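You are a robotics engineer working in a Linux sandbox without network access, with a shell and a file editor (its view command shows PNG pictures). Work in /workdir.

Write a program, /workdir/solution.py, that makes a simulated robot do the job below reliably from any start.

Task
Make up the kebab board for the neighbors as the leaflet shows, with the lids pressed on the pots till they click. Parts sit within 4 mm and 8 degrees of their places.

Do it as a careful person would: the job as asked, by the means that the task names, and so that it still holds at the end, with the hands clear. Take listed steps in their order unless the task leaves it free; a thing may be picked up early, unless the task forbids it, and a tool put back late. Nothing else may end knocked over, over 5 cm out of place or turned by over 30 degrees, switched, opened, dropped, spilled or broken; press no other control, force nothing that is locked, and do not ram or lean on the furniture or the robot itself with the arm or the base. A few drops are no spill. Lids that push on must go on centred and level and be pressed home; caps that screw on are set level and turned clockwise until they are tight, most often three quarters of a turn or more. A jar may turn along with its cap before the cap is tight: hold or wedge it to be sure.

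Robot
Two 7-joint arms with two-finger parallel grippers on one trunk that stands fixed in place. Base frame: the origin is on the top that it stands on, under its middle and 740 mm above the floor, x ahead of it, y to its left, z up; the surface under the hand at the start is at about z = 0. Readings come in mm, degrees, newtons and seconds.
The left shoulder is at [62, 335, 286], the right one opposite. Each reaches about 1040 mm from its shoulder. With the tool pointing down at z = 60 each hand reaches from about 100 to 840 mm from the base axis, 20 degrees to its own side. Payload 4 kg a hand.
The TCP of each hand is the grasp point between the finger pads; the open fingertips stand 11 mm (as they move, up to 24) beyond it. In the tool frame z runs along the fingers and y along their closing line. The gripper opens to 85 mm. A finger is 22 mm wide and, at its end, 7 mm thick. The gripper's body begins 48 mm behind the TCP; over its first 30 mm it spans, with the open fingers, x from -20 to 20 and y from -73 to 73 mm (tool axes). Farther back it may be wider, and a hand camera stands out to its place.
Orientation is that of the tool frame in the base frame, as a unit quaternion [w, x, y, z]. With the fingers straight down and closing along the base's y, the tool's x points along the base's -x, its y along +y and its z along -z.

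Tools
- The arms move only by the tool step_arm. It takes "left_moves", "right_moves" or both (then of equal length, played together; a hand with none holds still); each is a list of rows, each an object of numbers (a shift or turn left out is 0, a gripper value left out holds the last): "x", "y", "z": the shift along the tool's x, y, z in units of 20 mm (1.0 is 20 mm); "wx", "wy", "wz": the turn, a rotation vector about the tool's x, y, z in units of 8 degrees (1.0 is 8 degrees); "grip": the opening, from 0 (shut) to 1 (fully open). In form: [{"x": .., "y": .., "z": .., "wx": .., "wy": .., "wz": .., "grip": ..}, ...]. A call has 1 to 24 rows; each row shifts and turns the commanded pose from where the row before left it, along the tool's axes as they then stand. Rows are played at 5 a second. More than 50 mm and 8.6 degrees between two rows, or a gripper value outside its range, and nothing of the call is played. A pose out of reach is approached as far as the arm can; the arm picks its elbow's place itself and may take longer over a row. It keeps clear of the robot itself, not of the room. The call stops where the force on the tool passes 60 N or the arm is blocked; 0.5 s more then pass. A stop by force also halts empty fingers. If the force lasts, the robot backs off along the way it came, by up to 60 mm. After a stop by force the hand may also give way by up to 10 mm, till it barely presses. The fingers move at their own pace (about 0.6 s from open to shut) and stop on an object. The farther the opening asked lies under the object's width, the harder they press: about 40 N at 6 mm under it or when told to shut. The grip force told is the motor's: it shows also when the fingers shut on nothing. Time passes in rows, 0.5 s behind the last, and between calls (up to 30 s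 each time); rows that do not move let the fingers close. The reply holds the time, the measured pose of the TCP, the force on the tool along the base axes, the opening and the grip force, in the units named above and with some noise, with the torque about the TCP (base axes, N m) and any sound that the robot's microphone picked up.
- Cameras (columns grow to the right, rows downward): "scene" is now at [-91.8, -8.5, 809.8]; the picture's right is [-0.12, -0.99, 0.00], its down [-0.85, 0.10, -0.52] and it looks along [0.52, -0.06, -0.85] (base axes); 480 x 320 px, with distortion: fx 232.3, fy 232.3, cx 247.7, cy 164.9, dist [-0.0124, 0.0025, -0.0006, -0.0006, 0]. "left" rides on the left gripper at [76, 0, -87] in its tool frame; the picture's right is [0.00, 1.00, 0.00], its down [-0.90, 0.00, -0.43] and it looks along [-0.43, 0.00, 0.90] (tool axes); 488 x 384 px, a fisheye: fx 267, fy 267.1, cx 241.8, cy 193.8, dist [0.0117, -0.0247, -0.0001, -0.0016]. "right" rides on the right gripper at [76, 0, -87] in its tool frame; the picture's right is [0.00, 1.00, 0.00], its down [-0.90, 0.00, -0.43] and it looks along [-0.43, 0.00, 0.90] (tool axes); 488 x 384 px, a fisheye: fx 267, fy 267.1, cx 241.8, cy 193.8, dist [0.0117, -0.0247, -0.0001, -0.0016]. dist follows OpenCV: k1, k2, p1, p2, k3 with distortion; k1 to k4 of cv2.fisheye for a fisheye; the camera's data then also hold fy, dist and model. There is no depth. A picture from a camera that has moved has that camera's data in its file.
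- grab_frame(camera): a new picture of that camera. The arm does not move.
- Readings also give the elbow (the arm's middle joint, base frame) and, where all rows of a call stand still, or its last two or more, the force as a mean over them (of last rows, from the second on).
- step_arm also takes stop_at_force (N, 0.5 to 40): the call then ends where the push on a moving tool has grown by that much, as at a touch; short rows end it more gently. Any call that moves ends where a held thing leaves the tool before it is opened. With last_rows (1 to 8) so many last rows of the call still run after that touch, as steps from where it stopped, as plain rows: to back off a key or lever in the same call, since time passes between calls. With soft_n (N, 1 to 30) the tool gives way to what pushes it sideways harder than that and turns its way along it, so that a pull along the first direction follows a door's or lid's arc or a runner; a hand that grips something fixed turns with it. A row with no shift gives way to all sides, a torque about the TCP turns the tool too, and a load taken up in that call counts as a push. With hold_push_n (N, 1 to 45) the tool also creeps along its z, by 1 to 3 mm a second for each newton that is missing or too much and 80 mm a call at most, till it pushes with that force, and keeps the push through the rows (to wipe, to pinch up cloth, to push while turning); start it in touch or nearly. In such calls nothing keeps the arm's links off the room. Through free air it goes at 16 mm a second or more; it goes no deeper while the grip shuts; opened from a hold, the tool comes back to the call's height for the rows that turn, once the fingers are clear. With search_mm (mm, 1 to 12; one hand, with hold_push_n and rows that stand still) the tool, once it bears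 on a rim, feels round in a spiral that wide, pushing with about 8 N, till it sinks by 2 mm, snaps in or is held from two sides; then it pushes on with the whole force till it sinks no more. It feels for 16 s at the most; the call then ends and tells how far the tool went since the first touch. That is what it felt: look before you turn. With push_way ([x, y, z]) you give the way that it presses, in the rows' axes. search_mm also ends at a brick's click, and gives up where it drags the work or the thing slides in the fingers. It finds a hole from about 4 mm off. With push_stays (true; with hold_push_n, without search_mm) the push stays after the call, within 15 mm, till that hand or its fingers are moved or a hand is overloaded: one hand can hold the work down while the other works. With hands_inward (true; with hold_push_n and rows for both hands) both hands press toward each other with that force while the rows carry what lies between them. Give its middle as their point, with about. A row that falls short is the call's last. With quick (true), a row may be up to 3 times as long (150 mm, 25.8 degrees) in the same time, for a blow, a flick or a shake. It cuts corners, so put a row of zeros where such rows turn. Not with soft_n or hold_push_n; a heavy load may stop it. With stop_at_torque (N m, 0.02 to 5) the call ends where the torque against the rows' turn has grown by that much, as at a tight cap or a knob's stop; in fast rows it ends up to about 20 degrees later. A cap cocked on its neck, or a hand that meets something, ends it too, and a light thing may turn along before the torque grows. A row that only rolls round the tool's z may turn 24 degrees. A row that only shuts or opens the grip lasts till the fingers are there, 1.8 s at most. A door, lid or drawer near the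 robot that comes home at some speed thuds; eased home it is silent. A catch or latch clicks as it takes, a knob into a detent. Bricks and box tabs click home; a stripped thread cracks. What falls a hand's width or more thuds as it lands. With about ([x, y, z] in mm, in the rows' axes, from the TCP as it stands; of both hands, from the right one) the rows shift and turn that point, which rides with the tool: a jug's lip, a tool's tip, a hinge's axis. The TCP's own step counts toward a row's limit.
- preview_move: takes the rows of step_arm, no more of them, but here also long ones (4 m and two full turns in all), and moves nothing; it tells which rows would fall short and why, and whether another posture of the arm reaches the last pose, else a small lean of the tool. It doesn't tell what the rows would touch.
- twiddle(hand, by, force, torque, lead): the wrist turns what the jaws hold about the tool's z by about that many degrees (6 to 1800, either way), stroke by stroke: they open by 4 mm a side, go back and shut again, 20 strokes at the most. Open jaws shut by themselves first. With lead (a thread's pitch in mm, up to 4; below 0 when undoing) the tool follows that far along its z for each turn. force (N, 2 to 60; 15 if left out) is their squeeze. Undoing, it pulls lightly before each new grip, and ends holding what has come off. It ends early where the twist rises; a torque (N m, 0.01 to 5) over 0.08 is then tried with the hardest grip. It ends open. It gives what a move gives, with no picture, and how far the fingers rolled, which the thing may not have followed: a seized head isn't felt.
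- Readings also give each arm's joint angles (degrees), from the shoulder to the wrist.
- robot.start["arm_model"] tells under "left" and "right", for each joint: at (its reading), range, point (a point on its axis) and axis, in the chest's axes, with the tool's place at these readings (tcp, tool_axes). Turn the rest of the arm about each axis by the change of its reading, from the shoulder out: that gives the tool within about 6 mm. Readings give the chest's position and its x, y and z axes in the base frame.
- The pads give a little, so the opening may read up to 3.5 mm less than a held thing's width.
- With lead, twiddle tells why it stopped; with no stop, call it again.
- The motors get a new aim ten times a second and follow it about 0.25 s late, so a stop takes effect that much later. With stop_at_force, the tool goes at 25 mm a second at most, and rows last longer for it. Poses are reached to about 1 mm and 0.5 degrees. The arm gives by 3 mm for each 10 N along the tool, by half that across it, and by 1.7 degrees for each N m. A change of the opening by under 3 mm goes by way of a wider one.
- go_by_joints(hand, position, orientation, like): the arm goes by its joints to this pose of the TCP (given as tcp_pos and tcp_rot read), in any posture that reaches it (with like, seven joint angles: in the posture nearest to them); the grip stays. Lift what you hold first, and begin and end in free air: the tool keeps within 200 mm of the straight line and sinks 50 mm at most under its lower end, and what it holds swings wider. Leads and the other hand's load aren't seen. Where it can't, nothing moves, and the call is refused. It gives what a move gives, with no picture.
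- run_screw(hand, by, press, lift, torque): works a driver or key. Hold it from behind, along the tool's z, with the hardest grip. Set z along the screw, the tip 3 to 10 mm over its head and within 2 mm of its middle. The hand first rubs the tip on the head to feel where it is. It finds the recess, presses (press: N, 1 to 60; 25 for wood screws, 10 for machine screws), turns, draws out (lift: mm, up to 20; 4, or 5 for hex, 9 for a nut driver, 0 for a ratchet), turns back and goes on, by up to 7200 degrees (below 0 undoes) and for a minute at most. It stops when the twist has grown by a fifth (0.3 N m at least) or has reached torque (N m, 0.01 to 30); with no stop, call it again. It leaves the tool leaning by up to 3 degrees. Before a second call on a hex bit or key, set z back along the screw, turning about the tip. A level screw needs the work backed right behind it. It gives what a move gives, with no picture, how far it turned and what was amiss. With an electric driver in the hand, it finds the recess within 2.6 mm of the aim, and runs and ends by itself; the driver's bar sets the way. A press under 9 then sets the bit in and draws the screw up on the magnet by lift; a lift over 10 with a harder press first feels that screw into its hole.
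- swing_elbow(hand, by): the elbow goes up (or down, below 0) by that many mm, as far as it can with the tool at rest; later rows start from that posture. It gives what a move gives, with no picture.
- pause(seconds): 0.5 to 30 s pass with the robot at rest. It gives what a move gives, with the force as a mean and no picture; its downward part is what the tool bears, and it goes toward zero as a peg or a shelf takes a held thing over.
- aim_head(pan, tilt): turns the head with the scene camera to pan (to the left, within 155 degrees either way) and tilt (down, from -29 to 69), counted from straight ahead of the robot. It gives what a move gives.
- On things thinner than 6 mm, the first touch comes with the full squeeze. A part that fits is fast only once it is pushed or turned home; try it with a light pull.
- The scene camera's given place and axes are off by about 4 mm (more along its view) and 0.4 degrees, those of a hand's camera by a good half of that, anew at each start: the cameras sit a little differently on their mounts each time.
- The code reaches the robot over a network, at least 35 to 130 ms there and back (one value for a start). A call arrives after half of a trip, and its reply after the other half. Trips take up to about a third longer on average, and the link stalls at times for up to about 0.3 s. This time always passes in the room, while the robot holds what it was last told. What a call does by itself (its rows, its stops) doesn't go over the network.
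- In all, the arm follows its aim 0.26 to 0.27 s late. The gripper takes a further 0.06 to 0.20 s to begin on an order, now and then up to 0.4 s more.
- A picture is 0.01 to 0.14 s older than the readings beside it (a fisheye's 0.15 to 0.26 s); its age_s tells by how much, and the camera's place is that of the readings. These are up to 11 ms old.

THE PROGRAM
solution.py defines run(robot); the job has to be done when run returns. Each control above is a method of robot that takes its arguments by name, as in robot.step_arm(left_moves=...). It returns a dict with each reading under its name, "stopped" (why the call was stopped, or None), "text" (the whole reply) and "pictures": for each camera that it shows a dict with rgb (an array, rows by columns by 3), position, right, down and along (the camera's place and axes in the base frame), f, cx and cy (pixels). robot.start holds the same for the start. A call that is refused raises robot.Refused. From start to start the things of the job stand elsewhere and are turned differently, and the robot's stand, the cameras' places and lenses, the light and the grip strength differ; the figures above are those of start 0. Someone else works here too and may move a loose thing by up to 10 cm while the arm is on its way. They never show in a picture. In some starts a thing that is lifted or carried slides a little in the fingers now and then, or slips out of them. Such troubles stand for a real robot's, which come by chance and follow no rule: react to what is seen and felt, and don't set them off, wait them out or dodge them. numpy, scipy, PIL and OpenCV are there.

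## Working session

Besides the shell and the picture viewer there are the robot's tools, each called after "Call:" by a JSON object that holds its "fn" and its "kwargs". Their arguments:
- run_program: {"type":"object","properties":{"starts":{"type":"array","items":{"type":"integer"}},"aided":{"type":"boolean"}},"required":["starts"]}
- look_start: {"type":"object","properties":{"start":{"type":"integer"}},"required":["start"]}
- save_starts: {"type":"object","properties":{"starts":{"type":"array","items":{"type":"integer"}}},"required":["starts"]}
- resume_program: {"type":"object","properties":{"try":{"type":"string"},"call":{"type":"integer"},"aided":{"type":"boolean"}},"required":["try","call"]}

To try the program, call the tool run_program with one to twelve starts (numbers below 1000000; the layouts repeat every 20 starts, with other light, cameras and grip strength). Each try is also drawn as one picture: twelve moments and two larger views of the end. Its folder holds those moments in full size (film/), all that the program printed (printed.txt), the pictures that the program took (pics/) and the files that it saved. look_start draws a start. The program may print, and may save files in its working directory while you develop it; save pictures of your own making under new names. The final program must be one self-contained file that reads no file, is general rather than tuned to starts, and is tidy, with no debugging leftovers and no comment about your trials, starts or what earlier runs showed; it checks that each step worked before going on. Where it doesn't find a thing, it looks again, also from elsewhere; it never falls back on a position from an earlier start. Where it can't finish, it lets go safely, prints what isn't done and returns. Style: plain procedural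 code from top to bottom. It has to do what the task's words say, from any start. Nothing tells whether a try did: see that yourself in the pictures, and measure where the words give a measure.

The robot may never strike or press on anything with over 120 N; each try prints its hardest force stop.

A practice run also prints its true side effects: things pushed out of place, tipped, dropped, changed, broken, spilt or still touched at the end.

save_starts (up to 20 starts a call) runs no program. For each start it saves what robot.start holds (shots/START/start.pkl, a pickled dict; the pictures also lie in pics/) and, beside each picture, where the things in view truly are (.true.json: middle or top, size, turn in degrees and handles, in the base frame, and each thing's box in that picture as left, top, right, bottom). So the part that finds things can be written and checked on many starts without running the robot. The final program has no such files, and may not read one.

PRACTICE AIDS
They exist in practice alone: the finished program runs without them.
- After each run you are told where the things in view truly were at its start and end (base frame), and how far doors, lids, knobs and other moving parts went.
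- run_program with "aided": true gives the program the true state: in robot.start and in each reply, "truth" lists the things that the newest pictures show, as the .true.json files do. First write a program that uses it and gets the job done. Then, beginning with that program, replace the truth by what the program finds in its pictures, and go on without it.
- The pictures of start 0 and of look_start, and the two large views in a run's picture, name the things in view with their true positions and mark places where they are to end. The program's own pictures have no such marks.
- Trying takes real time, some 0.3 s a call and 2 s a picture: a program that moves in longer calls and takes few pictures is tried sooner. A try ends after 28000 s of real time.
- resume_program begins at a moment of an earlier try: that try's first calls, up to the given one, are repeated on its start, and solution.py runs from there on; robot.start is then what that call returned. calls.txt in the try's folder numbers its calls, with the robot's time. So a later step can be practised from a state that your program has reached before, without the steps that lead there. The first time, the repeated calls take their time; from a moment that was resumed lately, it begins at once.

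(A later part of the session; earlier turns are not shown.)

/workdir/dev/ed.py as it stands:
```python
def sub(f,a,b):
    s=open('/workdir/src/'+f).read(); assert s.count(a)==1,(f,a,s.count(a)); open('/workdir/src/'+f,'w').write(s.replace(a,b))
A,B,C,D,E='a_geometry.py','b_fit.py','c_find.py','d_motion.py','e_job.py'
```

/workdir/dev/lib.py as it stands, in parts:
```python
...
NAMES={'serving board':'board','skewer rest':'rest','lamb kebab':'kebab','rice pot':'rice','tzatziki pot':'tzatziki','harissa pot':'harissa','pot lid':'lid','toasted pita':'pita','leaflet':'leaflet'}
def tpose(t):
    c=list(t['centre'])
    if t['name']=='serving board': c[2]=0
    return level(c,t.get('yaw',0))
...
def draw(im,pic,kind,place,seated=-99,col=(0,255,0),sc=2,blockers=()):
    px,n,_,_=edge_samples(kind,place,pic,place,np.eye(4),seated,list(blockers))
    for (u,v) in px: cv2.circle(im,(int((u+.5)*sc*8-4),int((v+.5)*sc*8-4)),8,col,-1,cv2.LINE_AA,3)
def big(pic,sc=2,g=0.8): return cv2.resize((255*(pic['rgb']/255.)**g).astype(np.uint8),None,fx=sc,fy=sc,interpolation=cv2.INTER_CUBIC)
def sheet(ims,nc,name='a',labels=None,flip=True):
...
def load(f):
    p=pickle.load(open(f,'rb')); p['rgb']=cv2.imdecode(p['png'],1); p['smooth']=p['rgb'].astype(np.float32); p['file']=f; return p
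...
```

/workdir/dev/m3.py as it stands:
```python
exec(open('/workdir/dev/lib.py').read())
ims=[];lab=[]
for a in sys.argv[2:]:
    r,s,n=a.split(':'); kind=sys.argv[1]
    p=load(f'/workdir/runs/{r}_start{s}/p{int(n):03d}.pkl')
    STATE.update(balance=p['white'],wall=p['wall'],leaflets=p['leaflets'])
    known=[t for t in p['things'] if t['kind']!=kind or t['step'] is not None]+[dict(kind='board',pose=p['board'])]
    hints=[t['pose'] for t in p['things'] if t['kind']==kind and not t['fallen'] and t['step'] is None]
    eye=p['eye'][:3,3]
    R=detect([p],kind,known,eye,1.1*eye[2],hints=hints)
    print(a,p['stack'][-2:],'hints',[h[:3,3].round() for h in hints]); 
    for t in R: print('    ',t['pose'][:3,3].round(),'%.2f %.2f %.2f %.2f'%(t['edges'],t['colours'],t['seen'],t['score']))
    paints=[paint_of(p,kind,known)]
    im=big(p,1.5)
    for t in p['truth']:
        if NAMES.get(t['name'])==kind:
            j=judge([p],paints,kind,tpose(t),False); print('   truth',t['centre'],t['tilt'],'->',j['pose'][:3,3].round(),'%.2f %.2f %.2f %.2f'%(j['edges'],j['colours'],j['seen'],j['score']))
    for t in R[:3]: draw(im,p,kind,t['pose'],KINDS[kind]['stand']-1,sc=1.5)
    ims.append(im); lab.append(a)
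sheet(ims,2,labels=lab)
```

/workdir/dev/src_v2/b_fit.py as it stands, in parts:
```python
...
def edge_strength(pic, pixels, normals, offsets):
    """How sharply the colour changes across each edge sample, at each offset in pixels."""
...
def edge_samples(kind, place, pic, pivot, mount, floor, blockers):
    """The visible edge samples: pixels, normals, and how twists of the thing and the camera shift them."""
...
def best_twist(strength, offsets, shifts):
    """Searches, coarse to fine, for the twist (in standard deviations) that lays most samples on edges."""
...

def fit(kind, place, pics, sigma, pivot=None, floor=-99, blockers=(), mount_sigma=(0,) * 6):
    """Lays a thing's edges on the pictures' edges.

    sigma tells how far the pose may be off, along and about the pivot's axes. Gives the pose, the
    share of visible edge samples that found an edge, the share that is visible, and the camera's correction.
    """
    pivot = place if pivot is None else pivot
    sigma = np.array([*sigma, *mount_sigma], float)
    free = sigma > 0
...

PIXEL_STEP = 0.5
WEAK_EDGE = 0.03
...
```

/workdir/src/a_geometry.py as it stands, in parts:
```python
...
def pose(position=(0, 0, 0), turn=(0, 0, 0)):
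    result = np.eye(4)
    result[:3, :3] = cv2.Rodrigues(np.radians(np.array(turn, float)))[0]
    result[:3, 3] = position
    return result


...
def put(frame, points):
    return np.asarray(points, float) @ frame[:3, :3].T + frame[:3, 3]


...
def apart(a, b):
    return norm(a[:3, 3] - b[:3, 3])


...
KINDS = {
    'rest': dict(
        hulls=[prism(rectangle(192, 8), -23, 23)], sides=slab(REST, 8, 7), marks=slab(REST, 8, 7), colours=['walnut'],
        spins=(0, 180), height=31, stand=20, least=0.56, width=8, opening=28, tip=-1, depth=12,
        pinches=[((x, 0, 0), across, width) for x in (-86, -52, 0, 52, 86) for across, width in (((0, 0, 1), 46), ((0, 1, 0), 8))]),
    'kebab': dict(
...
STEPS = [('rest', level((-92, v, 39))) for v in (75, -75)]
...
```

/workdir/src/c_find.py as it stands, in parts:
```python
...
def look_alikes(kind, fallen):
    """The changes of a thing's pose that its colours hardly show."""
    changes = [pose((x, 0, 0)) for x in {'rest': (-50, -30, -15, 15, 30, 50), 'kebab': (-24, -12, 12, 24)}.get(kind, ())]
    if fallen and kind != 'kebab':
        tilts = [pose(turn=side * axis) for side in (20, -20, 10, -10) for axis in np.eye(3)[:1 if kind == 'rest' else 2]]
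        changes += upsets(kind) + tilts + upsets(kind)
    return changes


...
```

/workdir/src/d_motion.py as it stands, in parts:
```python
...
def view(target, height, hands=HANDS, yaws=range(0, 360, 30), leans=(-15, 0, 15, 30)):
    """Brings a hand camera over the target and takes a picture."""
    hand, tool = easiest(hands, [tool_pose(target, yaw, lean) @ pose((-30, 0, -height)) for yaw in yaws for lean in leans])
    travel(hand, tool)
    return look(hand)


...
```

```bash
cd /workdir && cp -r src dev/src_v3 && sed -n 1,75p runs/019_start36/log.txt | cut -c1-260
```

```text
[0 t0 p0]  locate board
[18 t46 p5]   fit calibrate board n1 q 0.82 v 0.77 moved [ -6.4 -10.2   0.    0.    0.   -0.4] err [-0.6  4.4  0. ] tilt 0/0
[18 t46 p5]   fit calibrate board n4 q 0.88 v 0.84 moved [ 4.4  0.5  0.   0.   0.  -0.1] err [0.4 0.1 0. ] tilt 0/0
[32 t79 p9]   fit calibrate board n1 q 0.79 v 1.00 moved [ 2.7 -1.4  0.   0.   0.  -0. ] err [-0.7 -2.7  0. ] tilt 0/0
[32 t79 p9]   fit calibrate board n4 q 0.88 v 0.86 moved [-2.8  1.5  0.   0.   0.   0.1] err [0.4 0.2 0. ] tilt 0/0
[35 t84 p10]   scan missing {'rice': 1, 'tzatziki': 1, 'harissa': 1, 'lid': 3, 'pita': 3}
[38 t96 p11]   scan missing {'rice': 1, 'tzatziki': 1, 'harissa': 1, 'lid': 3, 'pita': 3}
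[41 t102 p12]   scan missing {'rice': 1, 'tzatziki': 1, 'harissa': 1, 'lid': 3, 'pita': 3}
[44 t110 p13]   scan missing {'rice': 1, 'tzatziki': 1, 'pita': 3}
[49 t126 p14]   scan missing {'rice': 1, 'pita': 1}
[52 t132 p15]   scan missing {}
[52 t132 p15] SURVEY 
    kebab [259. 241.  15.] t0 y6 e0.82 c0.92 
    kebab [264. 188.  16.] t0 y8 e0.81 c0.94 
    kebab [250. 347.  16.] t0 y3 e0.80 c0.93 
    kebab [252. 294.  14.] t0 y5 e0.81 c0.90 
    rest [450. 263.  31.] t0 y75 e0.79 c0.91 
    rest [488. 253.  31.] t0 y75 e0.76 c0.79 
    lid [ 140. -487.    5.] t0 y174 e0.86 c0.86 
    lid [ 367. -494.    5.] t0 y66 e0.86 c0.81 
    lid [ 318. -389.    5.] t0 y-107 e0.87 c0.77 
    harissa [ 168. -386.   21.] t0 y139 e0.82 c0.67 
    tzatziki [ 246. -564.   21.] t0 y93 e0.63 c0.86 
    pita [ 479. -514.   47.] t0 y88 e0.77 c0.95 
    pita [ 482. -414.   47.] t0 y-93 e0.80 c0.89 
    pita [ 475. -614.   47.] t0 y88 e0.76 c0.93 
    rice [ 557. -429.   21.] t0 y51 e0.69 c0.73
[52 t132 p15] STEP 0 rest
[52 t132 p15]   choose rest [450. 263.  31.] t0 y75 e0.79 c0.91 cost 21 right lean 10 w 8 
[56 t142 p16]   scan missing {}
[60 t155 p17]   fit refit rest n1 q 0.52 v 1.00 moved [-0.   8.2 -0.1  0.   0.  -0.4] err [-8.4  2.7 -0.1] tilt 0/0
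[62 t158 p17]   feel free [  1.4   6.4 -36. ] at [439.  263.6  53.5] F [-0.6, 0.3, -0.8]
[63 t160 p17]   grasp -> True gap 7.9
[65 t162 p17]  pick -> ('right', 'gap', 7.9, array([ 436.9,  252. ,  156.1, -104.9,   10. ]), array([ 43,  57, -34,  49,  28,  69,   5]))
[68 t167 p18]   fit measure rest n1 q 0.76 v 0.62 moved [-0.5 -0.2  0.8  0.   0.6 -0.1] err [0.1 0.  0.4] tilt 1/0
[68 t167 p18]   fit measure rest n1 q 0.76 v 0.62 moved [-0.6 -0.2  8.6  0.   0.6 -0.1] err [ 0.1 -0.1  0.2] tilt 1/0
[68 t167 p18]   fit measure rest n1 q 0.51 v 0.72 moved [ 3.8 -0.1  3.  -0.  -5.1 -0.1] err [ -0.4   4.3 -13.3] tilt 5/0
[68 t167 p18]   fit measure board n1 q 0.89 v 0.31 moved [ 0.   0.3  0.   0.   0.  -0.1] err [0.7 0.2 0. ] tilt 0/0
[71 t171 p19]   fit measure rest n1 q 0.75 v 0.62 moved [ 0.   0.   0.1  0.  -0.1  0. ] err [-0.2 -0.2  0.8] tilt 0/1
[71 t171 p19]   fit measure rest n1 q 0.75 v 0.62 moved [-0.1 -0.   7.8  0.  -0.   0. ] err [-0.2 -0.3  0.5] tilt 0/1
[71 t171 p19]   fit measure rest n1 q 0.52 v 0.59 moved [-6.4 -0.4  2.6 -0.1  7.7 -0. ] err [  0.9  -6.5 -12.7] tilt 7/1
[71 t171 p19]   fit measure board n1 q 0.90 v 0.29 moved [ 0.1 -0.4  0.   0.   0.   0. ] err [0.3 0.  0. ] tilt 0/0
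[75 t176 p19]   lower early 2.2 aside 0 gap 7.9 F [-0.5, 0.0, 0.8]
[78 t180 p19]  deliver -> True gap 84.7 [395.2 -38.2 170.4 -83.6  10.8] [ -1  34 -54 103  25  49  34]
[80 t181 p20]   fit sits rest n1 q 0.70 v 1.00 moved [ 1.   0.3  0.9  1.5 -0.5  0.2] err [-0.5  0.5  0.9] tilt 2/0
[80 t181 p20] STEP 1 rest
[80 t181 p20]   choose rest [488. 253.  31.] t0 y75 e0.71 c0.91 cost 14 right lean 10 w 8 
[83 t185 p21]   scan missing {'rest': 1}
[83 t185 p21]  SEARCH rest [488.  253.1  31. ]
[86 t196 p22]     detect 1 ['rest(F) [484. 253.  30.] t22 y75 e0.76 c0.94', 'rest(F) [481. 236.  62.] t153 y74 e0.57 c0.88']
[97 t231 p25]     detect 3 ['rest [491. 252.  31.] t0 y75 e0.43 c0.54']
[97 t231 p25]     detect 3 ['rest(F) [483. 254.  31.] t155 y-105 e0.65 c0.86']
[97 t231 p25]   IDENTIFY rest [484.3 253.4  30.2] 3 -> ['rest(F) [483. 254.  31.] t155 y-105 e0.65 c0.86']
[97 t231 p25]  search done; missing 0
[97 t231 p25]  pick -> None
[97 t231 p25]   choose rest(F) [483. 254.  31.] t155 y-105 e0.65 c0.86 cost 41 left lean 25 w 8 RELAY
[100 t257 p26]   fit refit rest n4 q 0.67 v 0.96 moved [ 0.4 -0.2  0.1 -0.  -0.1 -0. ] err [-1.6  0.   0.5] tilt 155/22
[100 t257 p26]   fit refit rest n1 q 0.78 v 0.84 moved [ 0.1 -0.2 -0.  -0.1  0.1  0.1] err [-1.4 -0.1  0.4] tilt 155/22
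[104 t263 p27]   fit refit rest n4 q 0.67 v 0.94 moved [ 0.1  0.1 -0.1 -0.1 -0.   0. ] err [-1.7 -0.1  0.6] tilt 155/22
[104 t263 p27]   fit refit rest n1 q 0.75 v 0.74 moved [ 0.1 -0.1 -0.1 -0.   0.1  0. ] err [-1.6 -0.2  0.6] tilt 155/22
[106 t266 p27]   feel free [-14.5   3.9 -33. ] at [477.2 203.6  43.9] F [-0.2, 0.1, 0.4]
[107 t267 p27]   grasp -> True gap 8.1
[109 t270 p27]  HAND OVER left
[109 t270 p27]   meeting cost 11
[110 t274 p27] REFUSED go_by_joints it found no way there; nothing moved {'hand': 'left', 'position': [418.50178603790283, 34.803601314210326, 255.56457186801373], 'orientation': [-0.4763142719315849, -0.2651938951741847, -0.4952432868934815, 0.676410377732016
[110 t274 p27]   route left seed 1 stops 2 cpu 0.0 [418.5  34.8 255.6]
[111 t278 p27] REFUSED go_by_joints it found no way there; nothing moved {'hand': 'left', 'position': [418.50178603790283, 34.803601314210326, 255.56457186801373], 'orientation': [-0.4763142719315849, -0.2651938951741847, -0.4952432868934815, 0.676410377732016
[111 t278 p27]   route left seed 2 stops 3 cpu 0.0 [418.5  34.8 255.6]
[119 t289 p29]   fit hand_over rest n2 q 0.59 v 0.74 moved [ 0.1  0.3  3.1  0.   2.5 -0.1] err [ 0.6 -2.8  1.2] tilt 66/112
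[119 t289 p29]   fit hand_over rest n2 q 0.74 v 0.80 moved [ 0.6 -0.1  0.4 -0.2 -0.1  0.2] err [0.6 0.6 0.2] tilt 112/112
[119 t289 p29]   fit hand_over rest n2 q 0.61 v 0.72 moved [-1.9  0.3 -1.5  0.1 -1.6 -0. ] err [-0.1 -4.9  0. ] tilt 70/112
[119 t289 p29]   fit hand_over rest n2 q 0.74 v 0.80 moved [ 0.6 -0.1  6.3 -0.2 -0.1  0.2] err [0.6 0.5 0.2] tilt 112/112
[119 t289 p29]   fit hand_over rest n2 q 0.61 v 0.73 moved [ 2.2  0.3 -4.3  0.3 -1.6 -0.1] err [ 1.9 -6.2  4.7] tilt 70/112
[119 t289 p29]   fit hand_over rest n2 q 0.67 v 0.77 moved [ 1.2 -0.4  5.   0.3  1.4  0.1] err [ 1.4 -6.   3.5] tilt 110/112
[119 t289 p29]   meeting cost 181
```

```bash
cd /workdir && cat dev/sp2.py dev/odd.py dev/mkresume.py dev/build.sh; cat > dev/tr.py <<'EOF'
exec(open('/workdir/dev/lib.py').read())
d=sys.argv[1]; kind=sys.argv[2]
for f in sorted(glob.glob(f'/workdir/runs/{d}/p[0-9]*.pkl'))[int(sys.argv[3]):int(sys.argv[4])]:
    p=pickle.load(open(f,'rb'))
    print(f[-8:-4],p['call'],p['camera'],p['stack'][-2:],[(t['centre'],t.get('tilt'),t.get('yaw')) for t in p['truth'] or [] if NAMES.get(t['name'])==kind])
EOF
python dev/tr.py 019_start36 rest 0 26
```

```text
exec(open('/workdir/dev/lib.py').read())
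sc=float(sys.argv[1]); nc=int(sys.argv[2]); ns=[a.split(':') for a in sys.argv[3:]]
ims=[big(load(glob.glob(f'/workdir/runs/{r}_start{s}/p{int(n):03d}.pkl')[0]),sc) for r,s,n in ns]
sheet(ims,nc,'a',[' '.join(n) for n in ns])
import sys,re,glob
for d in sys.argv[1:]:
  for f in sorted(glob.glob(f'/workdir/runs/{d}/log.txt')):
    blocks=re.split(r'(?m)^(?=\[.*\] STEP )',open(f).read())
    for b in blocks[1:]:
        if re.search('pick -> None|deliver -> False|NOT SITT|left the tool|DROPPED|REFUSED',b):
            print('=====',f.split('/')[-2])
            for l in b.split('\n'):
                if l and not re.search(r'fit (measure|hand_over)|detect|scan missing \{\}|route|snap|search done|pick -> None|fit sits .* n6',l): print(re.sub(r' +',' ',re.sub(r'array\(.*| F \[.*','',l))[:150])
"""usage: mkresume.py RUN:START:CALL[:NSTEPS] ...   -> dev/resume_state.py"""
exec(open('/workdir/dev/lib.py').read())
import base64,zlib
out=[]
for a in sys.argv[1:]:
    r,s,c,*n=a.split(':'); d=f'/workdir/runs/{r}_start{s}'; c=int(c)
    ps=[pickle.load(open(f,'rb')) for f in sorted(glob.glob(d+'/p[0-9]*.pkl'))]
    p=next(p for p in ps if p['call']>c)
    mounts={h:next(inv(q['tool']@CAMERA_MOUNT)@q['eye'] for q in ps[::-1] if q['camera']==h) for h in HANDS}
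    t=float(open(d+'/calls.txt').read().split('\n')[c-1].split()[1])
    L=[x for x in pickle.load(open(d+'/calls.pkl','rb')) if x['n']<=c][-1]['r']
    out.append(dict(name=a,t=t,tcp=np.r_[L['left_tcp_pos'],L['right_tcp_pos']],things=p['things'],board=p['board'],wall=p['wall'],leaflets=p['leaflets'],room=p['room'],balance=p['white'],mounts=mounts,n=int(n[0]) if n else 1,camera=p['camera'],near=p['tool'][:3,3]))
    print(a,t,p['stack'],len(p['things']))
open('/workdir/dev/resume_state.py','w').write('''import base64,zlib
SAVED=pickle.loads(zlib.decompress(base64.b64decode(%r)))
def survey():
    s=min(SAVED,key=lambda s:norm(s['tcp']-np.r_[tool_of('left')[:3,3],tool_of('right')[:3,3]])); say('RESUME',s['name'])
    STATE.update(board=s['board'],wall=s['wall'],leaflets=s['leaflets'],balance=s['balance']); THINGS[:]=[dict(t,pics=[]) for t in s['things']]; ROOM[:]=s['room']
    for h in HANDS: ARMS[h].update(mount=s['mounts'][h],parked=abs(tool_of(h)[1,3])>640 and tool_of(h)[2,3]>320)
    STATE['last_seen']=s['near']
    for step in [x for x in range(len(STEPS)) if not placed(x)][:s['n']]: do_step(step)
    if all(placed(x) for x in range(len(STEPS))):
        review()
        for step in [x for x in range(len(STEPS)) if not placed(x)]: do_step(step)
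    raise RuntimeError('end of test')
'''%base64.b64encode(zlib.compress(pickle.dumps(out))).decode())
#!/bin/bash
cd /workdir; cat src/[a-z]_*.py "$@" > solution.py; python3 -m py_compile solution.py && wc -l solution.py
p000 6 scene ['survey', 'locate_board'] [([449.0, 263.0, 31.0], 0, -105.0), ([488.0, 253.0, 31.0], 0, -105.0)]
p001 9 right ['calibrate', 'view'] [([449.0, 263.0, 31.0], 0, -105.0), ([488.0, 253.0, 31.0], 0, -105.0)]
p002 12 right ['calibrate', 'view'] [([449.0, 263.0, 31.0], 0, -105.0), ([488.0, 253.0, 31.0], 0, -105.0)]
p003 15 right ['calibrate', 'view'] [([449.0, 263.0, 31.0], 0, -105.0), ([488.0, 253.0, 31.0], 0, -105.0)]
p004 18 right ['calibrate', 'view'] [([449.0, 263.0, 31.0], 0, -105.0), ([488.0, 253.0, 31.0], 0, -105.0)]
p005 23 left ['calibrate', 'view'] [([449.0, 263.0, 31.0], 0, -105.0), ([488.0, 253.0, 31.0], 0, -105.0)]
p006 26 left ['calibrate', 'view'] [([449.0, 263.0, 31.0], 0, -105.0), ([488.0, 253.0, 31.0], 0, -105.0)]
p007 29 left ['calibrate', 'view'] [([449.0, 263.0, 31.0], 0, -105.0), ([488.0, 253.0, 31.0], 0, -105.0)]
p008 32 left ['calibrate', 'view'] [([449.0, 263.0, 31.0], 0, -105.0), ([488.0, 253.0, 31.0], 0, -105.0)]
p009 35 left ['glance', 'view'] [([449.0, 263.0, 31.0], 0, -105.0), ([488.0, 253.0, 31.0], 0, -105.0)]
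p010 38 left ['glance', 'view'] [([449.0, 263.0, 31.0], 0, -105.0), ([488.0, 253.0, 31.0], 0, -105.0)]
p011 41 left ['glance', 'view'] [([449.0, 263.0, 31.0], 0, -105.0), ([488.0, 253.0, 31.0], 0, -105.0)]
p012 44 left ['glance', 'view'] [([449.0, 263.0, 31.0], 0, -105.0), ([488.0, 253.0, 31.0], 0, -105.0)]
p013 49 right ['glance', 'view'] [([449.0, 263.0, 31.0], 0, -105.0), ([488.0, 253.0, 31.0], 0, -105.0)]
p014 52 right ['glance', 'view'] [([449.0, 263.0, 31.0], 0, -105.0), ([488.0, 253.0, 31.0], 0, -105.0)]
p015 56 right ['do_step', 'pick'] [([449.0, 263.0, 31.0], 0, -105.0), ([488.0, 253.0, 31.0], 0, -105.0)]
p016 60 right ['pick', 'grasp'] [([449.0, 263.0, 31.0], 0, -105.0), ([488.0, 253.0, 31.0], 0, -105.0)]
p017 68 right ['deliver', 'measure'] [([393.0, -16.0, 119.0], 0, -84.0), ([485.0, 254.0, 30.0], 22, -105.0)]
p018 71 right ['lower', 'measure'] [([393.0, -15.0, 60.0], 1, -83.0), ([485.0, 254.0, 30.0], 22, -105.0)]
p019 80 right ['job', 'do_step'] [([393.0, -15.0, 39.0], 0, -84.0), ([485.0, 254.0, 30.0], 22, -105.0)]
p020 83 right ['do_step', 'pick'] [([393.0, -15.0, 39.0], 0, -84.0), ([485.0, 254.0, 30.0], 22, -105.0)]
p021 86 right ['glance', 'view'] [([393.0, -15.0, 39.0], 0, -84.0), ([485.0, 254.0, 30.0], 22, -105.0)]
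p022 89 right ['glance', 'view'] [([393.0, -15.0, 39.0], 0, -84.0), ([485.0, 254.0, 30.0], 22, -105.0)]
p023 92 right ['glance', 'view'] [([393.0, -15.0, 39.0], 0, -84.0), ([485.0, 254.0, 30.0], 22, -105.0)]
p024 97 left ['glance', 'view'] [([393.0, -15.0, 39.0], 0, -84.0), ([485.0, 254.0, 30.0], 22, -105.0)]
p025 100 left ['do_step', 'pick'] [([393.0, -15.0, 39.0], 0, -84.0), ([485.0, 254.0, 30.0], 22, -105.0)]
```

```bash
cd /workdir && cat > dev/r1.py <<'EOF'
exec(open('/workdir/dev/lib.py').read())
ims=[];lab=[]
for a in sys.argv[1:]:
    r,s,n=a.split(':')
    p=load(f'/workdir/runs/{r}_start{s}/p{int(n):03d}.pkl')
    kind=STEPS[p['step']][0]
    tip=put(p['tool'],(0,0,50))
    t=min([t for t in p['things'] if t['kind']==kind and t['step'] is None],key=lambda t:norm(t['pose'][:3,3]-tip))
    tt=min([x for x in p['truth'] if NAMES.get(x['name'])==kind],key=lambda x:apart(tpose(x),t['pose']))
    fl=KINDS[kind]['stand']-1
    r1=fit(kind,t['pose'],[p],(3,3,0.7,0,0,2),floor=fl); r2=fit(kind,t['pose'],[p],(.5,.5,0.3,0,0,.3),floor=fl)
    print(a,t['pose'][:3,3],tt['centre'],r1[0][:3,3],r1[1:3],r2[0][:3,3],r2[1:3])
    im=big(p,1.5); ims.append(im.copy()); draw(im,p,kind,r1[0],fl,(255,0,0),1.5); draw(im,p,kind,r2[0],fl,sc=1.5); ims.append(im); lab+=[a,a]
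sheet(ims,2,labels=lab)
EOF
python dev/r1.py 019:36:16; grep -h "fit refit" runs/01[4-9]*/log.txt | grep "n1" | awk '{print $6, $9}' | sort | awk '{a[$1]=a[$1]" "$2} END{for(k in a) print k, substr(a[k],1,120)}'
```

```text
019:36:16 [448.59 263.69  31.  ] [449.0, 263.0, 31.0] [440.63 265.74  30.86] (np.float64(0.5197989823194978), np.float64(1.0)) [449.46 263.21  31.1 ] (np.float64(0.7205605488501717), np.float64(1.0))
pita  0.58 0.60 0.64 0.64 0.65 0.66 0.68 0.69 0.71 0.71 0.72 0.72 0.72 0.74 0.74 0.74 0.74 0.75 0.75 0.75 0.75 0.75 0.75 0.75
rest  0.49 0.52 0.52 0.53 0.54 0.55 0.62 0.62 0.66 0.67 0.67 0.67 0.67 0.68 0.68 0.68 0.68 0.69 0.69 0.69 0.70 0.70 0.70 0.71
lid  0.13 0.75 0.77 0.77 0.79 0.80 0.80 0.81 0.81 0.81 0.82 0.82 0.82 0.82 0.82 0.83 0.83 0.83 0.84 0.84 0.84 0.85 0.85 0.85
rice  0.13 0.14 0.19 0.64 0.65 0.65 0.66 0.68 0.68 0.69 0.69 0.70 0.70 0.70 0.71 0.71 0.71 0.72 0.72 0.74 0.75 0.78 0.79
tzatziki  0.15 0.63 0.64 0.64 0.64 0.65 0.66 0.66 0.66 0.66 0.67 0.67 0.67 0.67 0.67 0.67 0.68 0.68 0.68 0.68 0.68 0.68 0.68 0.68
harissa  0.61 0.64 0.66 0.69 0.70 0.71 0.71 0.72 0.72 0.73 0.73 0.74 0.74 0.75 0.75 0.76 0.77
kebab  0.63 0.63 0.64 0.64 0.65 0.65 0.65 0.65 0.65 0.65 0.65 0.66 0.66 0.66 0.66 0.66 0.66 0.66 0.66 0.66 0.66 0.66 0.66 0.67
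```

View /workdir/out/a.png

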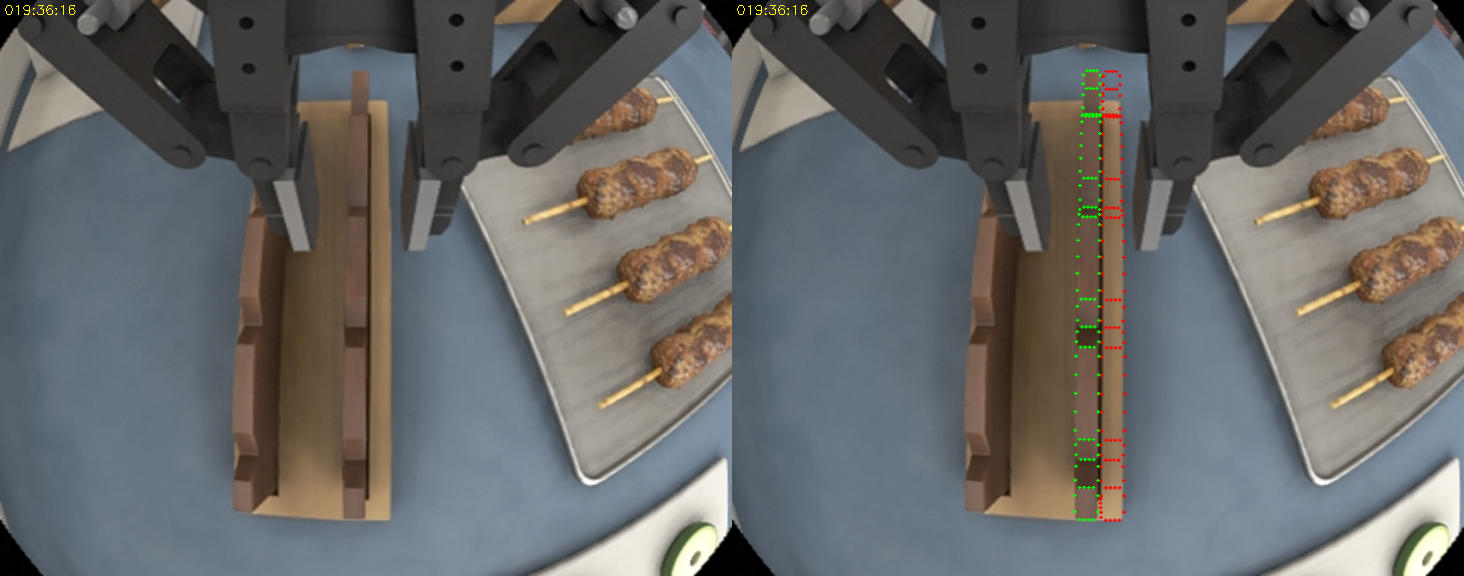

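```bash
cd /workdir && python dev/odd.py 019_start34 | grep -n -A14 "STEP 1[2-4]" | head -40; python dev/odd.py 019_start39 | head -24
```

```text
27:[464 t815 p91] STEP 13 pita
28-[464 t815 p91] choose pita [ 439. -373. 47.] t0 y-85 e0.84 c0.78 cost 33 right lean 0 w 9 
29-[473 t836 p93] fit refit pita n1 q 0.71 v 1.00 moved [-0.1 -0.3 0.2 0. 0. -0.3] err [ 1.3 -15. 0.2] tilt 0/0
30-[475 t839 p93] feel free [ -0.5 -0.1 -35.6] at [ 439.3 -374.1 79.3]
31-[476 t840 p93] grasp -> True gap 9.1
32-[478 t843 p93] pick -> ('right', 'gap', 9.1, 
33-[489 t856 p95] lower early 18.9 aside 0 gap 9.1
34-[500 t867 p97] lower early 18.8 aside 0 gap 9.1
35-[511 t878 p99] lower early 19.3 aside 1.5 gap 9.1
36-[522 t890 p101] lower early 20.0 aside -1.5 gap 9.1
37-[533 t901 p103] lower early 20.1 aside 0 gap 9.1
38-[536 t905 p103] deliver -> True gap 85.2 [ 283. -117.3 209.2 -86.6 0.3] [-14 22 -75 117 26 59 19]
39-[538 t906 p104] fit sits pita n1 q 0.44 v 1.00 moved [-3.2 0.4 -0.5 -0.2 -1.5 0.5] err [ 1.1 -18.4 -3.5] tilt 2/57
40-[538 t906 p104] NOT SITTING 13
41-[547 t921 p107] fit sits pita n3 q 0.34 v 1.00 moved [-1.1 -1.8 2.4 0.8 -1.2 0.7] err [ -1. -20.7 -0.6] tilt 1/57
===== 019_start39
[95 t195 p23] STEP 1 rest
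[95 t195 p23] SEARCH rest [572.1 433.2 31. ]
[98 t198 p24] scan missing {'rest': 1}
[111 t224 p28] IDENTIFY rest [579. 414.1 39.6] 3 -> ['rest [609. 446. 31.] t0 y-71 e0.63 c0.68']
[111 t224 p28] choose rest [609. 446. 31.] t0 y-71 e0.63 c0.68 cost 24 left lean 10 w 8 
[114 t244 p29] scan missing {'rest': 1}
[114 t244 p29] SEARCH rest [609.4 446. 31. ]
[128 t277 p33] IDENTIFY rest [570.9 440.7 33.5] 3 -> ['rest(F) [610. 446. 31.] t178 y109 e0.62 c0.60']
[128 t277 p33] choose rest(F) [610. 446. 31.] t178 y109 e0.62 c0.60 cost 32 left lean 2 w 8 RELAY
[131 t299 p34] fit refit rest n4 q 0.63 v 0.98 moved [ 0.3 0.1 0.3 0.2 0.3 -0. ] err [ 0.2 0.7 -0.4] tilt 178/0
[131 t299 p34] fit refit rest n1 q 0.69 v 1.00 moved [ 0.1 0.1 0. 0. 0.1 -0. ] err [ 0.3 0.8 -0.4] tilt 178/0
[135 t305 p35] fit refit rest n4 q 0.61 v 0.96 moved [-0.1 -0. -0.2 -0.1 -0.1 0. ] err [ 0.1 0.6 -0.2] tilt 178/0
[135 t305 p35] fit refit rest n1 q 0.55 v 0.92 moved [-0.1 0.2 -0. 0.1 0.1 -0. ] err [ 0.4 0.5 -0.2] tilt 178/0
[137 t308 p35] feel free [ 1.8 -0.2 -34.9] at [593.2 494.8 45.3]
[138 t309 p35] grasp -> True gap 7.9
[140 t312 p35] HAND OVER left
[140 t312 p35] meeting cost 13
[142 t320 p35] REFUSED go_by_joints it found no way there; nothing moved {'hand': 'right', 'position': [386.9815382373167, -131.00156428102693, 204.71
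[143 t323 p35] REFUSED go_by_joints it found no way there; nothing moved {'hand': 'right', 'position': [386.9815382373167, -131.00156428102693, 204.71
[145 t326 p35] REFUSED go_by_joints it found no way there; nothing moved {'hand': 'right', 'position': [386.9815382373167, -131.00156428102693, 204.71
[152 t332 p37] meeting cost 161
[163 t356 p40] fit refit rest n3 q 0.68 v 0.73 moved [ 0.4 -0.1 0.1 -0. -0.3 0. ] err [-0.3 -0. 0.1] tilt 33/33
[163 t356 p40] fit refit rest n1 q 0.68 v 0.84 moved [ 0.1 -0. 0.1 0. -0.1 0. ] err [-0.2 0.1 0.1] tilt 33/33
```

```bash
cd /workdir && python dev/m3.py pita 019:34:91 019:34:92 && cp out/a.png out/b.png && python dev/m3.py rest 019:39:23 019:39:29
```

```text
019:34:91 ['do_step', 'pick'] hints [array([ 439., -373.,   47.]), array([ 445., -459.,   47.])]
     [ 446. -457.   47.] 0.86 0.78 1.00 0.73
     [ 440. -374.   47.] 0.69 0.62 1.00 0.51
   truth [355.0, -113.0, 47.0] 0 -> [ 355. -113.   47.] 0.00 0.00 0.00 0.00
   truth [438.0, -359.0, 47.0] 0 -> [ 438. -359.   47.] 0.85 0.51 1.00 0.57
   truth [446.0, -459.0, 47.0] 0 -> [ 446. -457.   47.] 0.85 0.76 1.00 0.71
019:34:92 ['pick', 'grasp'] hints [array([ 446., -457.,   47.]), array([ 440., -374.,   47.])]
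     [ 446. -456.   47.] 0.76 0.67 1.00 0.59
     [ 439. -374.   47.] 0.70 0.65 1.00 0.54
     [ 449. -513.   47.] 0.52 0.59 0.73 0.38
   truth [355.0, -113.0, 47.0] 0 -> [ 355. -113.   47.] 0.00 0.00 0.00 0.00
   truth [438.0, -359.0, 47.0] 0 -> [ 438. -359.   47.] 0.82 0.49 1.00 0.54
   truth [446.0, -459.0, 47.0] 0 -> [ 446. -456.   47.] 0.76 0.73 1.00 0.63
019:39:23 ['glance', 'view'] hints []
   truth [376.0, 181.0, 39.0] 0 -> [377. 182.  39.] 0.69 0.00 0.74 0.23
   truth [610.0, 446.0, 31.0] 0 -> [618. 448.  31.] 0.57 0.23 1.00 0.28
019:39:29 ['glance', 'view'] hints []
     [575. 440.  31.] 0.59 0.46 1.00 0.38
     [633. 384.  31.] 0.42 0.40 1.00 0.25
   truth [376.0, 181.0, 39.0] 0 -> [376. 182.  39.] 0.66 0.00 0.29 0.17
   truth [610.0, 446.0, 31.0] 0 -> [618. 449.  31.] 0.44 0.01 1.00 0.15
```

View /workdir/out/b.png

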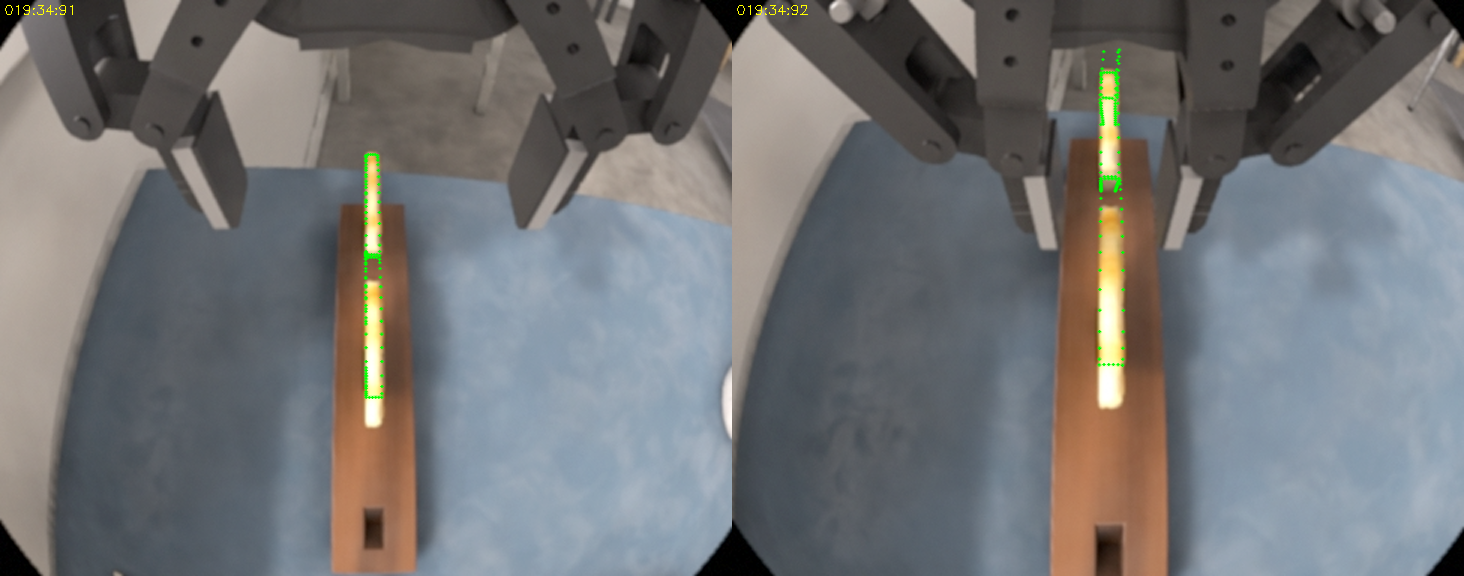

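View /workdir/out/a.png

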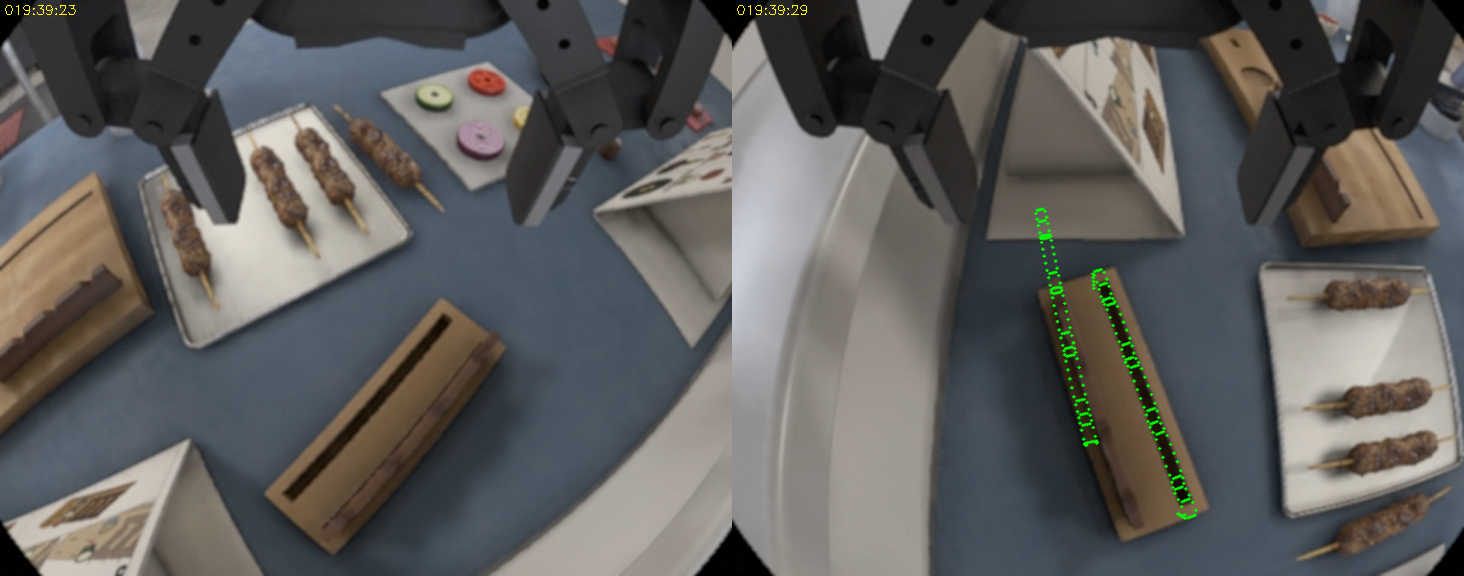

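```bash
cd /workdir && cat > /tmp/e1.py <<'EOF'
exec(open('/workdir/dev/ed.py').read())
s=open('/workdir/src/'+B).read()
i=s.index('def fit(kind'); j=s.index('PIXEL_STEP = 0.5')
new='''def edges_near(strength, offsets, reach):
    """For each sample, how far off its best edge lies and what that is worth, from 0 to 1."""
    left, middle, right = strength[:, :-2], strength[:, 1:-1], strength[:, 2:]
    peaks = middle * ((middle > left) & (middle >= right))
    where = offsets[1:-1] + PIXEL_STEP / 2 * (left - right) / np.minimum(left - 2 * middle + right, -1e-6)
    worth = peaks / (peaks + WEAK_EDGE) * np.exp(-0.5 * (where / reach) ** 2)
    return where[np.arange(len(where)), worth.argmax(1)], worth.max(1)


def fit(kind, place, pics, sigma, pivot=None, floor=-99, blockers=(), mount_sigma=(0,) * 6):
    """Lays a thing's edges on the pictures' edges.

    sigma tells how far the pose may be off, along and about the pivot's axes. Gives the pose, the
    share of visible edge samples that found an edge, the share that is visible, and the camera's correction.
    """
    pivot = place if pivot is None else pivot
    basis = np.diag([*sigma, *mount_sigma]).astype(float)
    basis = basis[basis.any(1)]

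    def observe(twist, span=None):
        change = twist @ basis
        found, mount = pivot @ pose(change[:3], change[3:6]) @ inv(pivot) @ place, pose(change[6:9], change[9:])
        views = [edge_samples(kind, found, pic, pivot, mount, floor, list(blockers)) for pic in pics]
        shifts = np.concatenate([view[2] for view in views]) @ basis.T
        if len(shifts) < 12:
            return None
        span = span or np.ceil(min(2.5 * norm(shifts, axis=1).max(), 60)) + 3
        offsets = np.arange(-span, span + 0.01, PIXEL_STEP)
        strength = np.concatenate([edge_strength(pic, *view[:2], offsets) for pic, view in zip(pics, views) if len(view[0])])
        return strength, offsets, shifts, (found, np.mean([view[3] for view in views]), mount)

    def settle(twist):
        for reach in (2.5, 2, 1.5, 1.2):
            seen = observe(twist, 8)
            if not seen:
                return place, 0, 0, np.eye(4)
            strength, offsets, shifts, (found, share, mount) = seen
            miss, worth = edges_near(strength, offsets, reach)
            step = np.zeros(len(twist))
            for _ in range(5):
                weighted = shifts.T * worth / (1 + ((miss - shifts @ step) / (0.4 * reach)) ** 2)
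                step = np.linalg.solve(weighted @ shifts + np.eye(len(step)), weighted @ miss - twist)
            twist = twist + step
        return found, worth.mean(), share, mount

    twists = [np.zeros(len(basis))]
    first = observe(twists[0])
    if first:
        twists.append(best_twist(*first[:3]))
    return max(map(settle, twists), key=lambda result: result[1])


'''
open('/workdir/src/'+B,'w').write(s[:i]+new+s[j:])
sub(C,"{'rest': (-50, -30, -15, 15, 30, 50), 'kebab': (-24, -12, 12, 24)}.get(kind, ())]","{'rest': (-50, -30, -15, 15, 30, 50), 'kebab': (-24, -12, 12, 24), 'pita': (-12, 12)}.get(kind, ())]")
EOF
python /tmp/e1.py; python dev/r1.py 019:36:16; time python dev/m3.py pita 019:34:91 019:34:92; python dev/m3.py rest 019:39:22 019:39:28 019:39:23 019:39:29; cat dev/e4.py; cat dev/f2.py
```

```text
019:36:16 [448.59 263.69  31.  ] [449.0, 263.0, 31.0] [449.   263.41  31.35] (np.float64(0.6451267976877434), np.float64(1.0)) [449.46 263.21  31.1 ] (np.float64(0.7205605488501717), np.float64(1.0))
019:34:91 ['do_step', 'pick'] hints [array([ 439., -373.,   47.]), array([ 445., -459.,   47.])]
     [ 446. -457.   47.] 0.86 0.80 1.00 0.74
     [ 438. -359.   47.] 0.85 0.51 1.00 0.57
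   truth [355.0, -113.0, 47.0] 0 -> [ 355. -113.   47.] 0.00 0.00 0.00 0.00
   truth [438.0, -359.0, 47.0] 0 -> [ 438. -359.   47.] 0.85 0.51 1.00 0.57
   truth [446.0, -459.0, 47.0] 0 -> [ 446. -457.   47.] 0.86 0.79 1.00 0.74
019:34:92 ['pick', 'grasp'] hints [array([ 446., -457.,   47.]), array([ 440., -374.,   47.])]
     [ 446. -456.   47.] 0.76 0.67 1.00 0.59
     [ 438. -359.   47.] 0.82 0.49 1.00 0.54
     [ 449. -513.   47.] 0.52 0.59 0.73 0.38
   truth [355.0, -113.0, 47.0] 0 -> [ 355. -113.   47.] 0.00 0.00 0.00 0.00
   truth [438.0, -359.0, 47.0] 0 -> [ 438. -359.   47.] 0.82 0.49 1.00 0.54
   truth [446.0, -459.0, 47.0] 0 -> [ 446. -456.   47.] 0.76 0.73 1.00 0.63
019:39:22 ['job', 'do_step'] hints []
   truth [376.0, 181.0, 39.0] 0 -> [376. 181.  39.] 0.61 0.00 1.00 0.20
   truth [610.0, 446.0, 31.0] 0 -> [611. 443.  31.] 0.53 0.32 0.10 0.19
019:39:28 ['do_step', 'pick'] hints [array([609., 446.,  31.])]
     [609. 446.  31.] 0.65 0.41 1.00 0.39
   truth [376.0, 181.0, 39.0] 0 -> [376. 182.  39.] 0.56 0.00 0.45 0.16
   truth [610.0, 446.0, 31.0] 0 -> [609. 446.  31.] 0.65 0.41 1.00 0.39
019:39:23 ['glance', 'view'] hints []
   truth [376.0, 181.0, 39.0] 0 -> [377. 182.  39.] 0.69 0.00 0.74 0.23
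   truth [610.0, 446.0, 31.0] 0 -> [610. 446.  31.] 0.61 0.30 1.00 0.32
019:39:29 ['glance', 'view'] hints []
     [575. 440.  31.] 0.59 0.46 1.00 0.38
     [633. 384.  31.] 0.42 0.40 1.00 0.25
   truth [376.0, 181.0, 39.0] 0 -> [376. 182.  39.] 0.66 0.00 0.29 0.17
   truth [610.0, 446.0, 31.0] 0 -> [610. 447.  31.] 0.62 0.24 1.00 0.31
exec(open('/workdir/dev/lib.py').read())
from multiprocessing import Pool
cv2.setNumThreads(1)
PARTS=sys.argv[1].split(',') if len(sys.argv)>1 else ['rest','kebab','rice','tzatziki','harissa','lid','pita']
def recognise(pic,kinds,known,least):
    eye=pic['eye'][:3,3]; sure=[]
    for t in by_score([t for k in kinds for t in detect([pic],k,known,eye,1.1*eye[2])]):
        if convincing(t) and not any(overlap(t,o) for o in known+sure): sure.append(t)
    return sure
def one(d):
    ps=[load(f) for f in sorted(glob.glob(d+'/p*.pkl'))]; out=[]
    p=ps[0]; STATE.clear(); B=tpose([t for t in p['truth'] if 'board' in t['name']][0]); STATE.update(balance={},wall=800,board=B)
    balance_colours(p); balance_colours(ps[2]); balance_colours(ps[9]); STATE['wall']=find_wall(p)
    L=[s for x in find_leaflets(p) for s in solids_of('leaflet',x)]
    alltr={(t['name'],tuple(t['centre'])):t for p in ps for t in p['truth'] if NAMES.get(t['name']) in PARTS}.values()
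    for p in ps[5:8]+ps[12:16] if len(sys.argv)<3 else ps[5:7] if sys.argv[2]=='l' else ps[12:16]:
        p['blockers']=p['blockers']+L
        t0=time.time(); F=recognise(p,PARTS,[dict(kind='board',pose=B)],0.25); dt=time.time()-t0
        used=set()
        for t in F:
            k,P=t['kind'],t['pose']; tr=[tpose(x) for x in alltr if NAMES[x['name']]==k]
            j=int(np.argmin([apart(P,T) for T in tr])) if tr else -1; ok=j>=0 and apart(P,tr[j])<15
            if ok: used.add((k,j))
            out.append(dict(f=p['file'],kind=k,ok=ok,c=t['colours'],e=t['edges'],v=t['seen'],s=t['score'],P=P,err=tw(inv(tr[j])@P) if tr else None,d=apart(P,tr[j]) if tr else 0,scene=False,dt=dt,eye=p['eye'],r=norm((P-p['eye'])[:2,3])))
        for k in PARTS:
            for j,T in enumerate([tpose(x) for x in alltr if NAMES[x['name']]==k]):
                V=put(T,KINDS[k]['hulls'][0]); eye=p['eye'][:3,3]
                vis=in_frame(p,project(p,put(inv(p['eye']),V))).all() and norm(T[:2,3]-eye[:2])<0.9*eye[2] and hidden(eye,V,p['blockers']).mean()<0.2
                if (k,j) not in used and vis: out.append(dict(f=p['file'],kind=k,ok=None,P=T,scene=False,c=likeness(p,paint_of(p,k,[]),k,T[None],KINDS[k]['stand']-1)[0],eye=p['eye']))
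    return out
with Pool(2) as P: R=sum(P.map(one,sorted(glob.glob('runs/00[789]*')),1),[])
pickle.dump(R,open('out/e2.pkl','wb'))
pc=lambda a,q:np.percentile(a,q) if len(a) else ''
for k in PARTS:
    r=[x for x in R if x['kind']==k]; tp=[x for x in r if x['ok']]; fp=[x for x in r if x['ok'] is not None and not x['ok']]
    print(k,'TP',len(tp),'c',pc([x['c'] for x in tp],[0,10,50]),'e',pc([x['e'] for x in tp],[0,10,50]),'s',pc([x['s'] for x in tp],[0,10,50]),'d',pc([x['d'] for x in tp],[50,100]),'| FP',len(fp),'e',pc([x['e'] for x in fp],[50,90,100]),'s',pc([x['s'] for x in fp],[50,90,100]),'>.45',sum(x['s']>.45 for x in fp),'miss',sum(x['ok'] is None for x in r),'dt %.1f'%np.mean([x['dt'] for x in tp]), 'flips %d'%sum(abs(x['err'][5])>90 for x in tp) if k=='kebab' else '')
exec(open('/workdir/dev/lib.py').read())
from multiprocessing import Pool
cv2.setNumThreads(1)
C=pickle.load(open('out/cases.pkl','rb'))
def known_of(ps,c):
    T={(t['name'],tuple(t['centre'])):t for p in ps for t in p['truth'] if t['name'] in NAMES and t['name'] not in('serving board','leaflet')}.values()
    return [dict(kind=NAMES[t['name']],pose=tpose(t)) for t in T if norm(t['centre']-c['c'])>3 and (t['tilt']<8 or t['name']=='lamb kebab')]
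def one(i):
    c=C[i]; ps=[load(f) for f in c['views']]; k=c['kind']; STATE.update(balance=ps[0]['white'],wall=750); t0=time.time()
    known=known_of(ps,c); R=[]
    R=[(t['score'],t['edges'],t['colours'],0,t['pose']) for t in detect(ps,k,known,c['c']+(15,-10,0),70,True)]
    if not R: print(i,k,'none'); return None
    _,e,l,s,F=R[0]; tilt=angle(F[:3,2],np.array([0,0,1.])); err=norm(F[:3,3]-c['c'])
    bad=err>3.5 or (k!='kebab' and abs(tilt-c['tilt'])>6)
    oth=[r for r in R if apart(r[4],F)>6 or k!='kebab' and angle(r[4][:3,2],F[:3,2])>20]
    print('%2d %-8s n%d err %.1f tilt %3.0f/%3d e %.2f l %.2f  next e %.2f l %.2f t%.0f %s'%(i,k,len(ps),err,tilt,c['tilt'],e,l,*(oth[0][1:3] if oth else (0,0)),time.time()-t0,'BAD' if bad else ''),flush=True)
    return i,F,bad
ids=[i for i,c in enumerate(C) if c['views'] and (len(sys.argv)<2 or c['kind'] in sys.argv[1].split(',') or str(i) in sys.argv[1].split(','))]
with Pool(2) as P: R=P.map(one,sorted(ids,key=lambda i:C[i]['kind']),1)
ims=[];lab=[]
for r in R:
    if r and r[2]:
        i,F,_=r
        for f in C[i]['views'][:2]:
            p=load(f); sc=1 if C[i]['kind'] in('rest','kebab') else 1.6; im=big(p,sc); draw(im,p,C[i]['kind'],F,-99,sc=sc); u,v=(project(p,put(inv(p['eye']),C[i]['c']))+.5)*sc
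            ims.append(cv2.getRectSubPix(im,(270,270),(u,v))); lab.append(str(i))
if ims: sheet(ims[:24],6,labels=lab)
real	0m4.081s
user	0m4.427s
sys	0m0.152s
```

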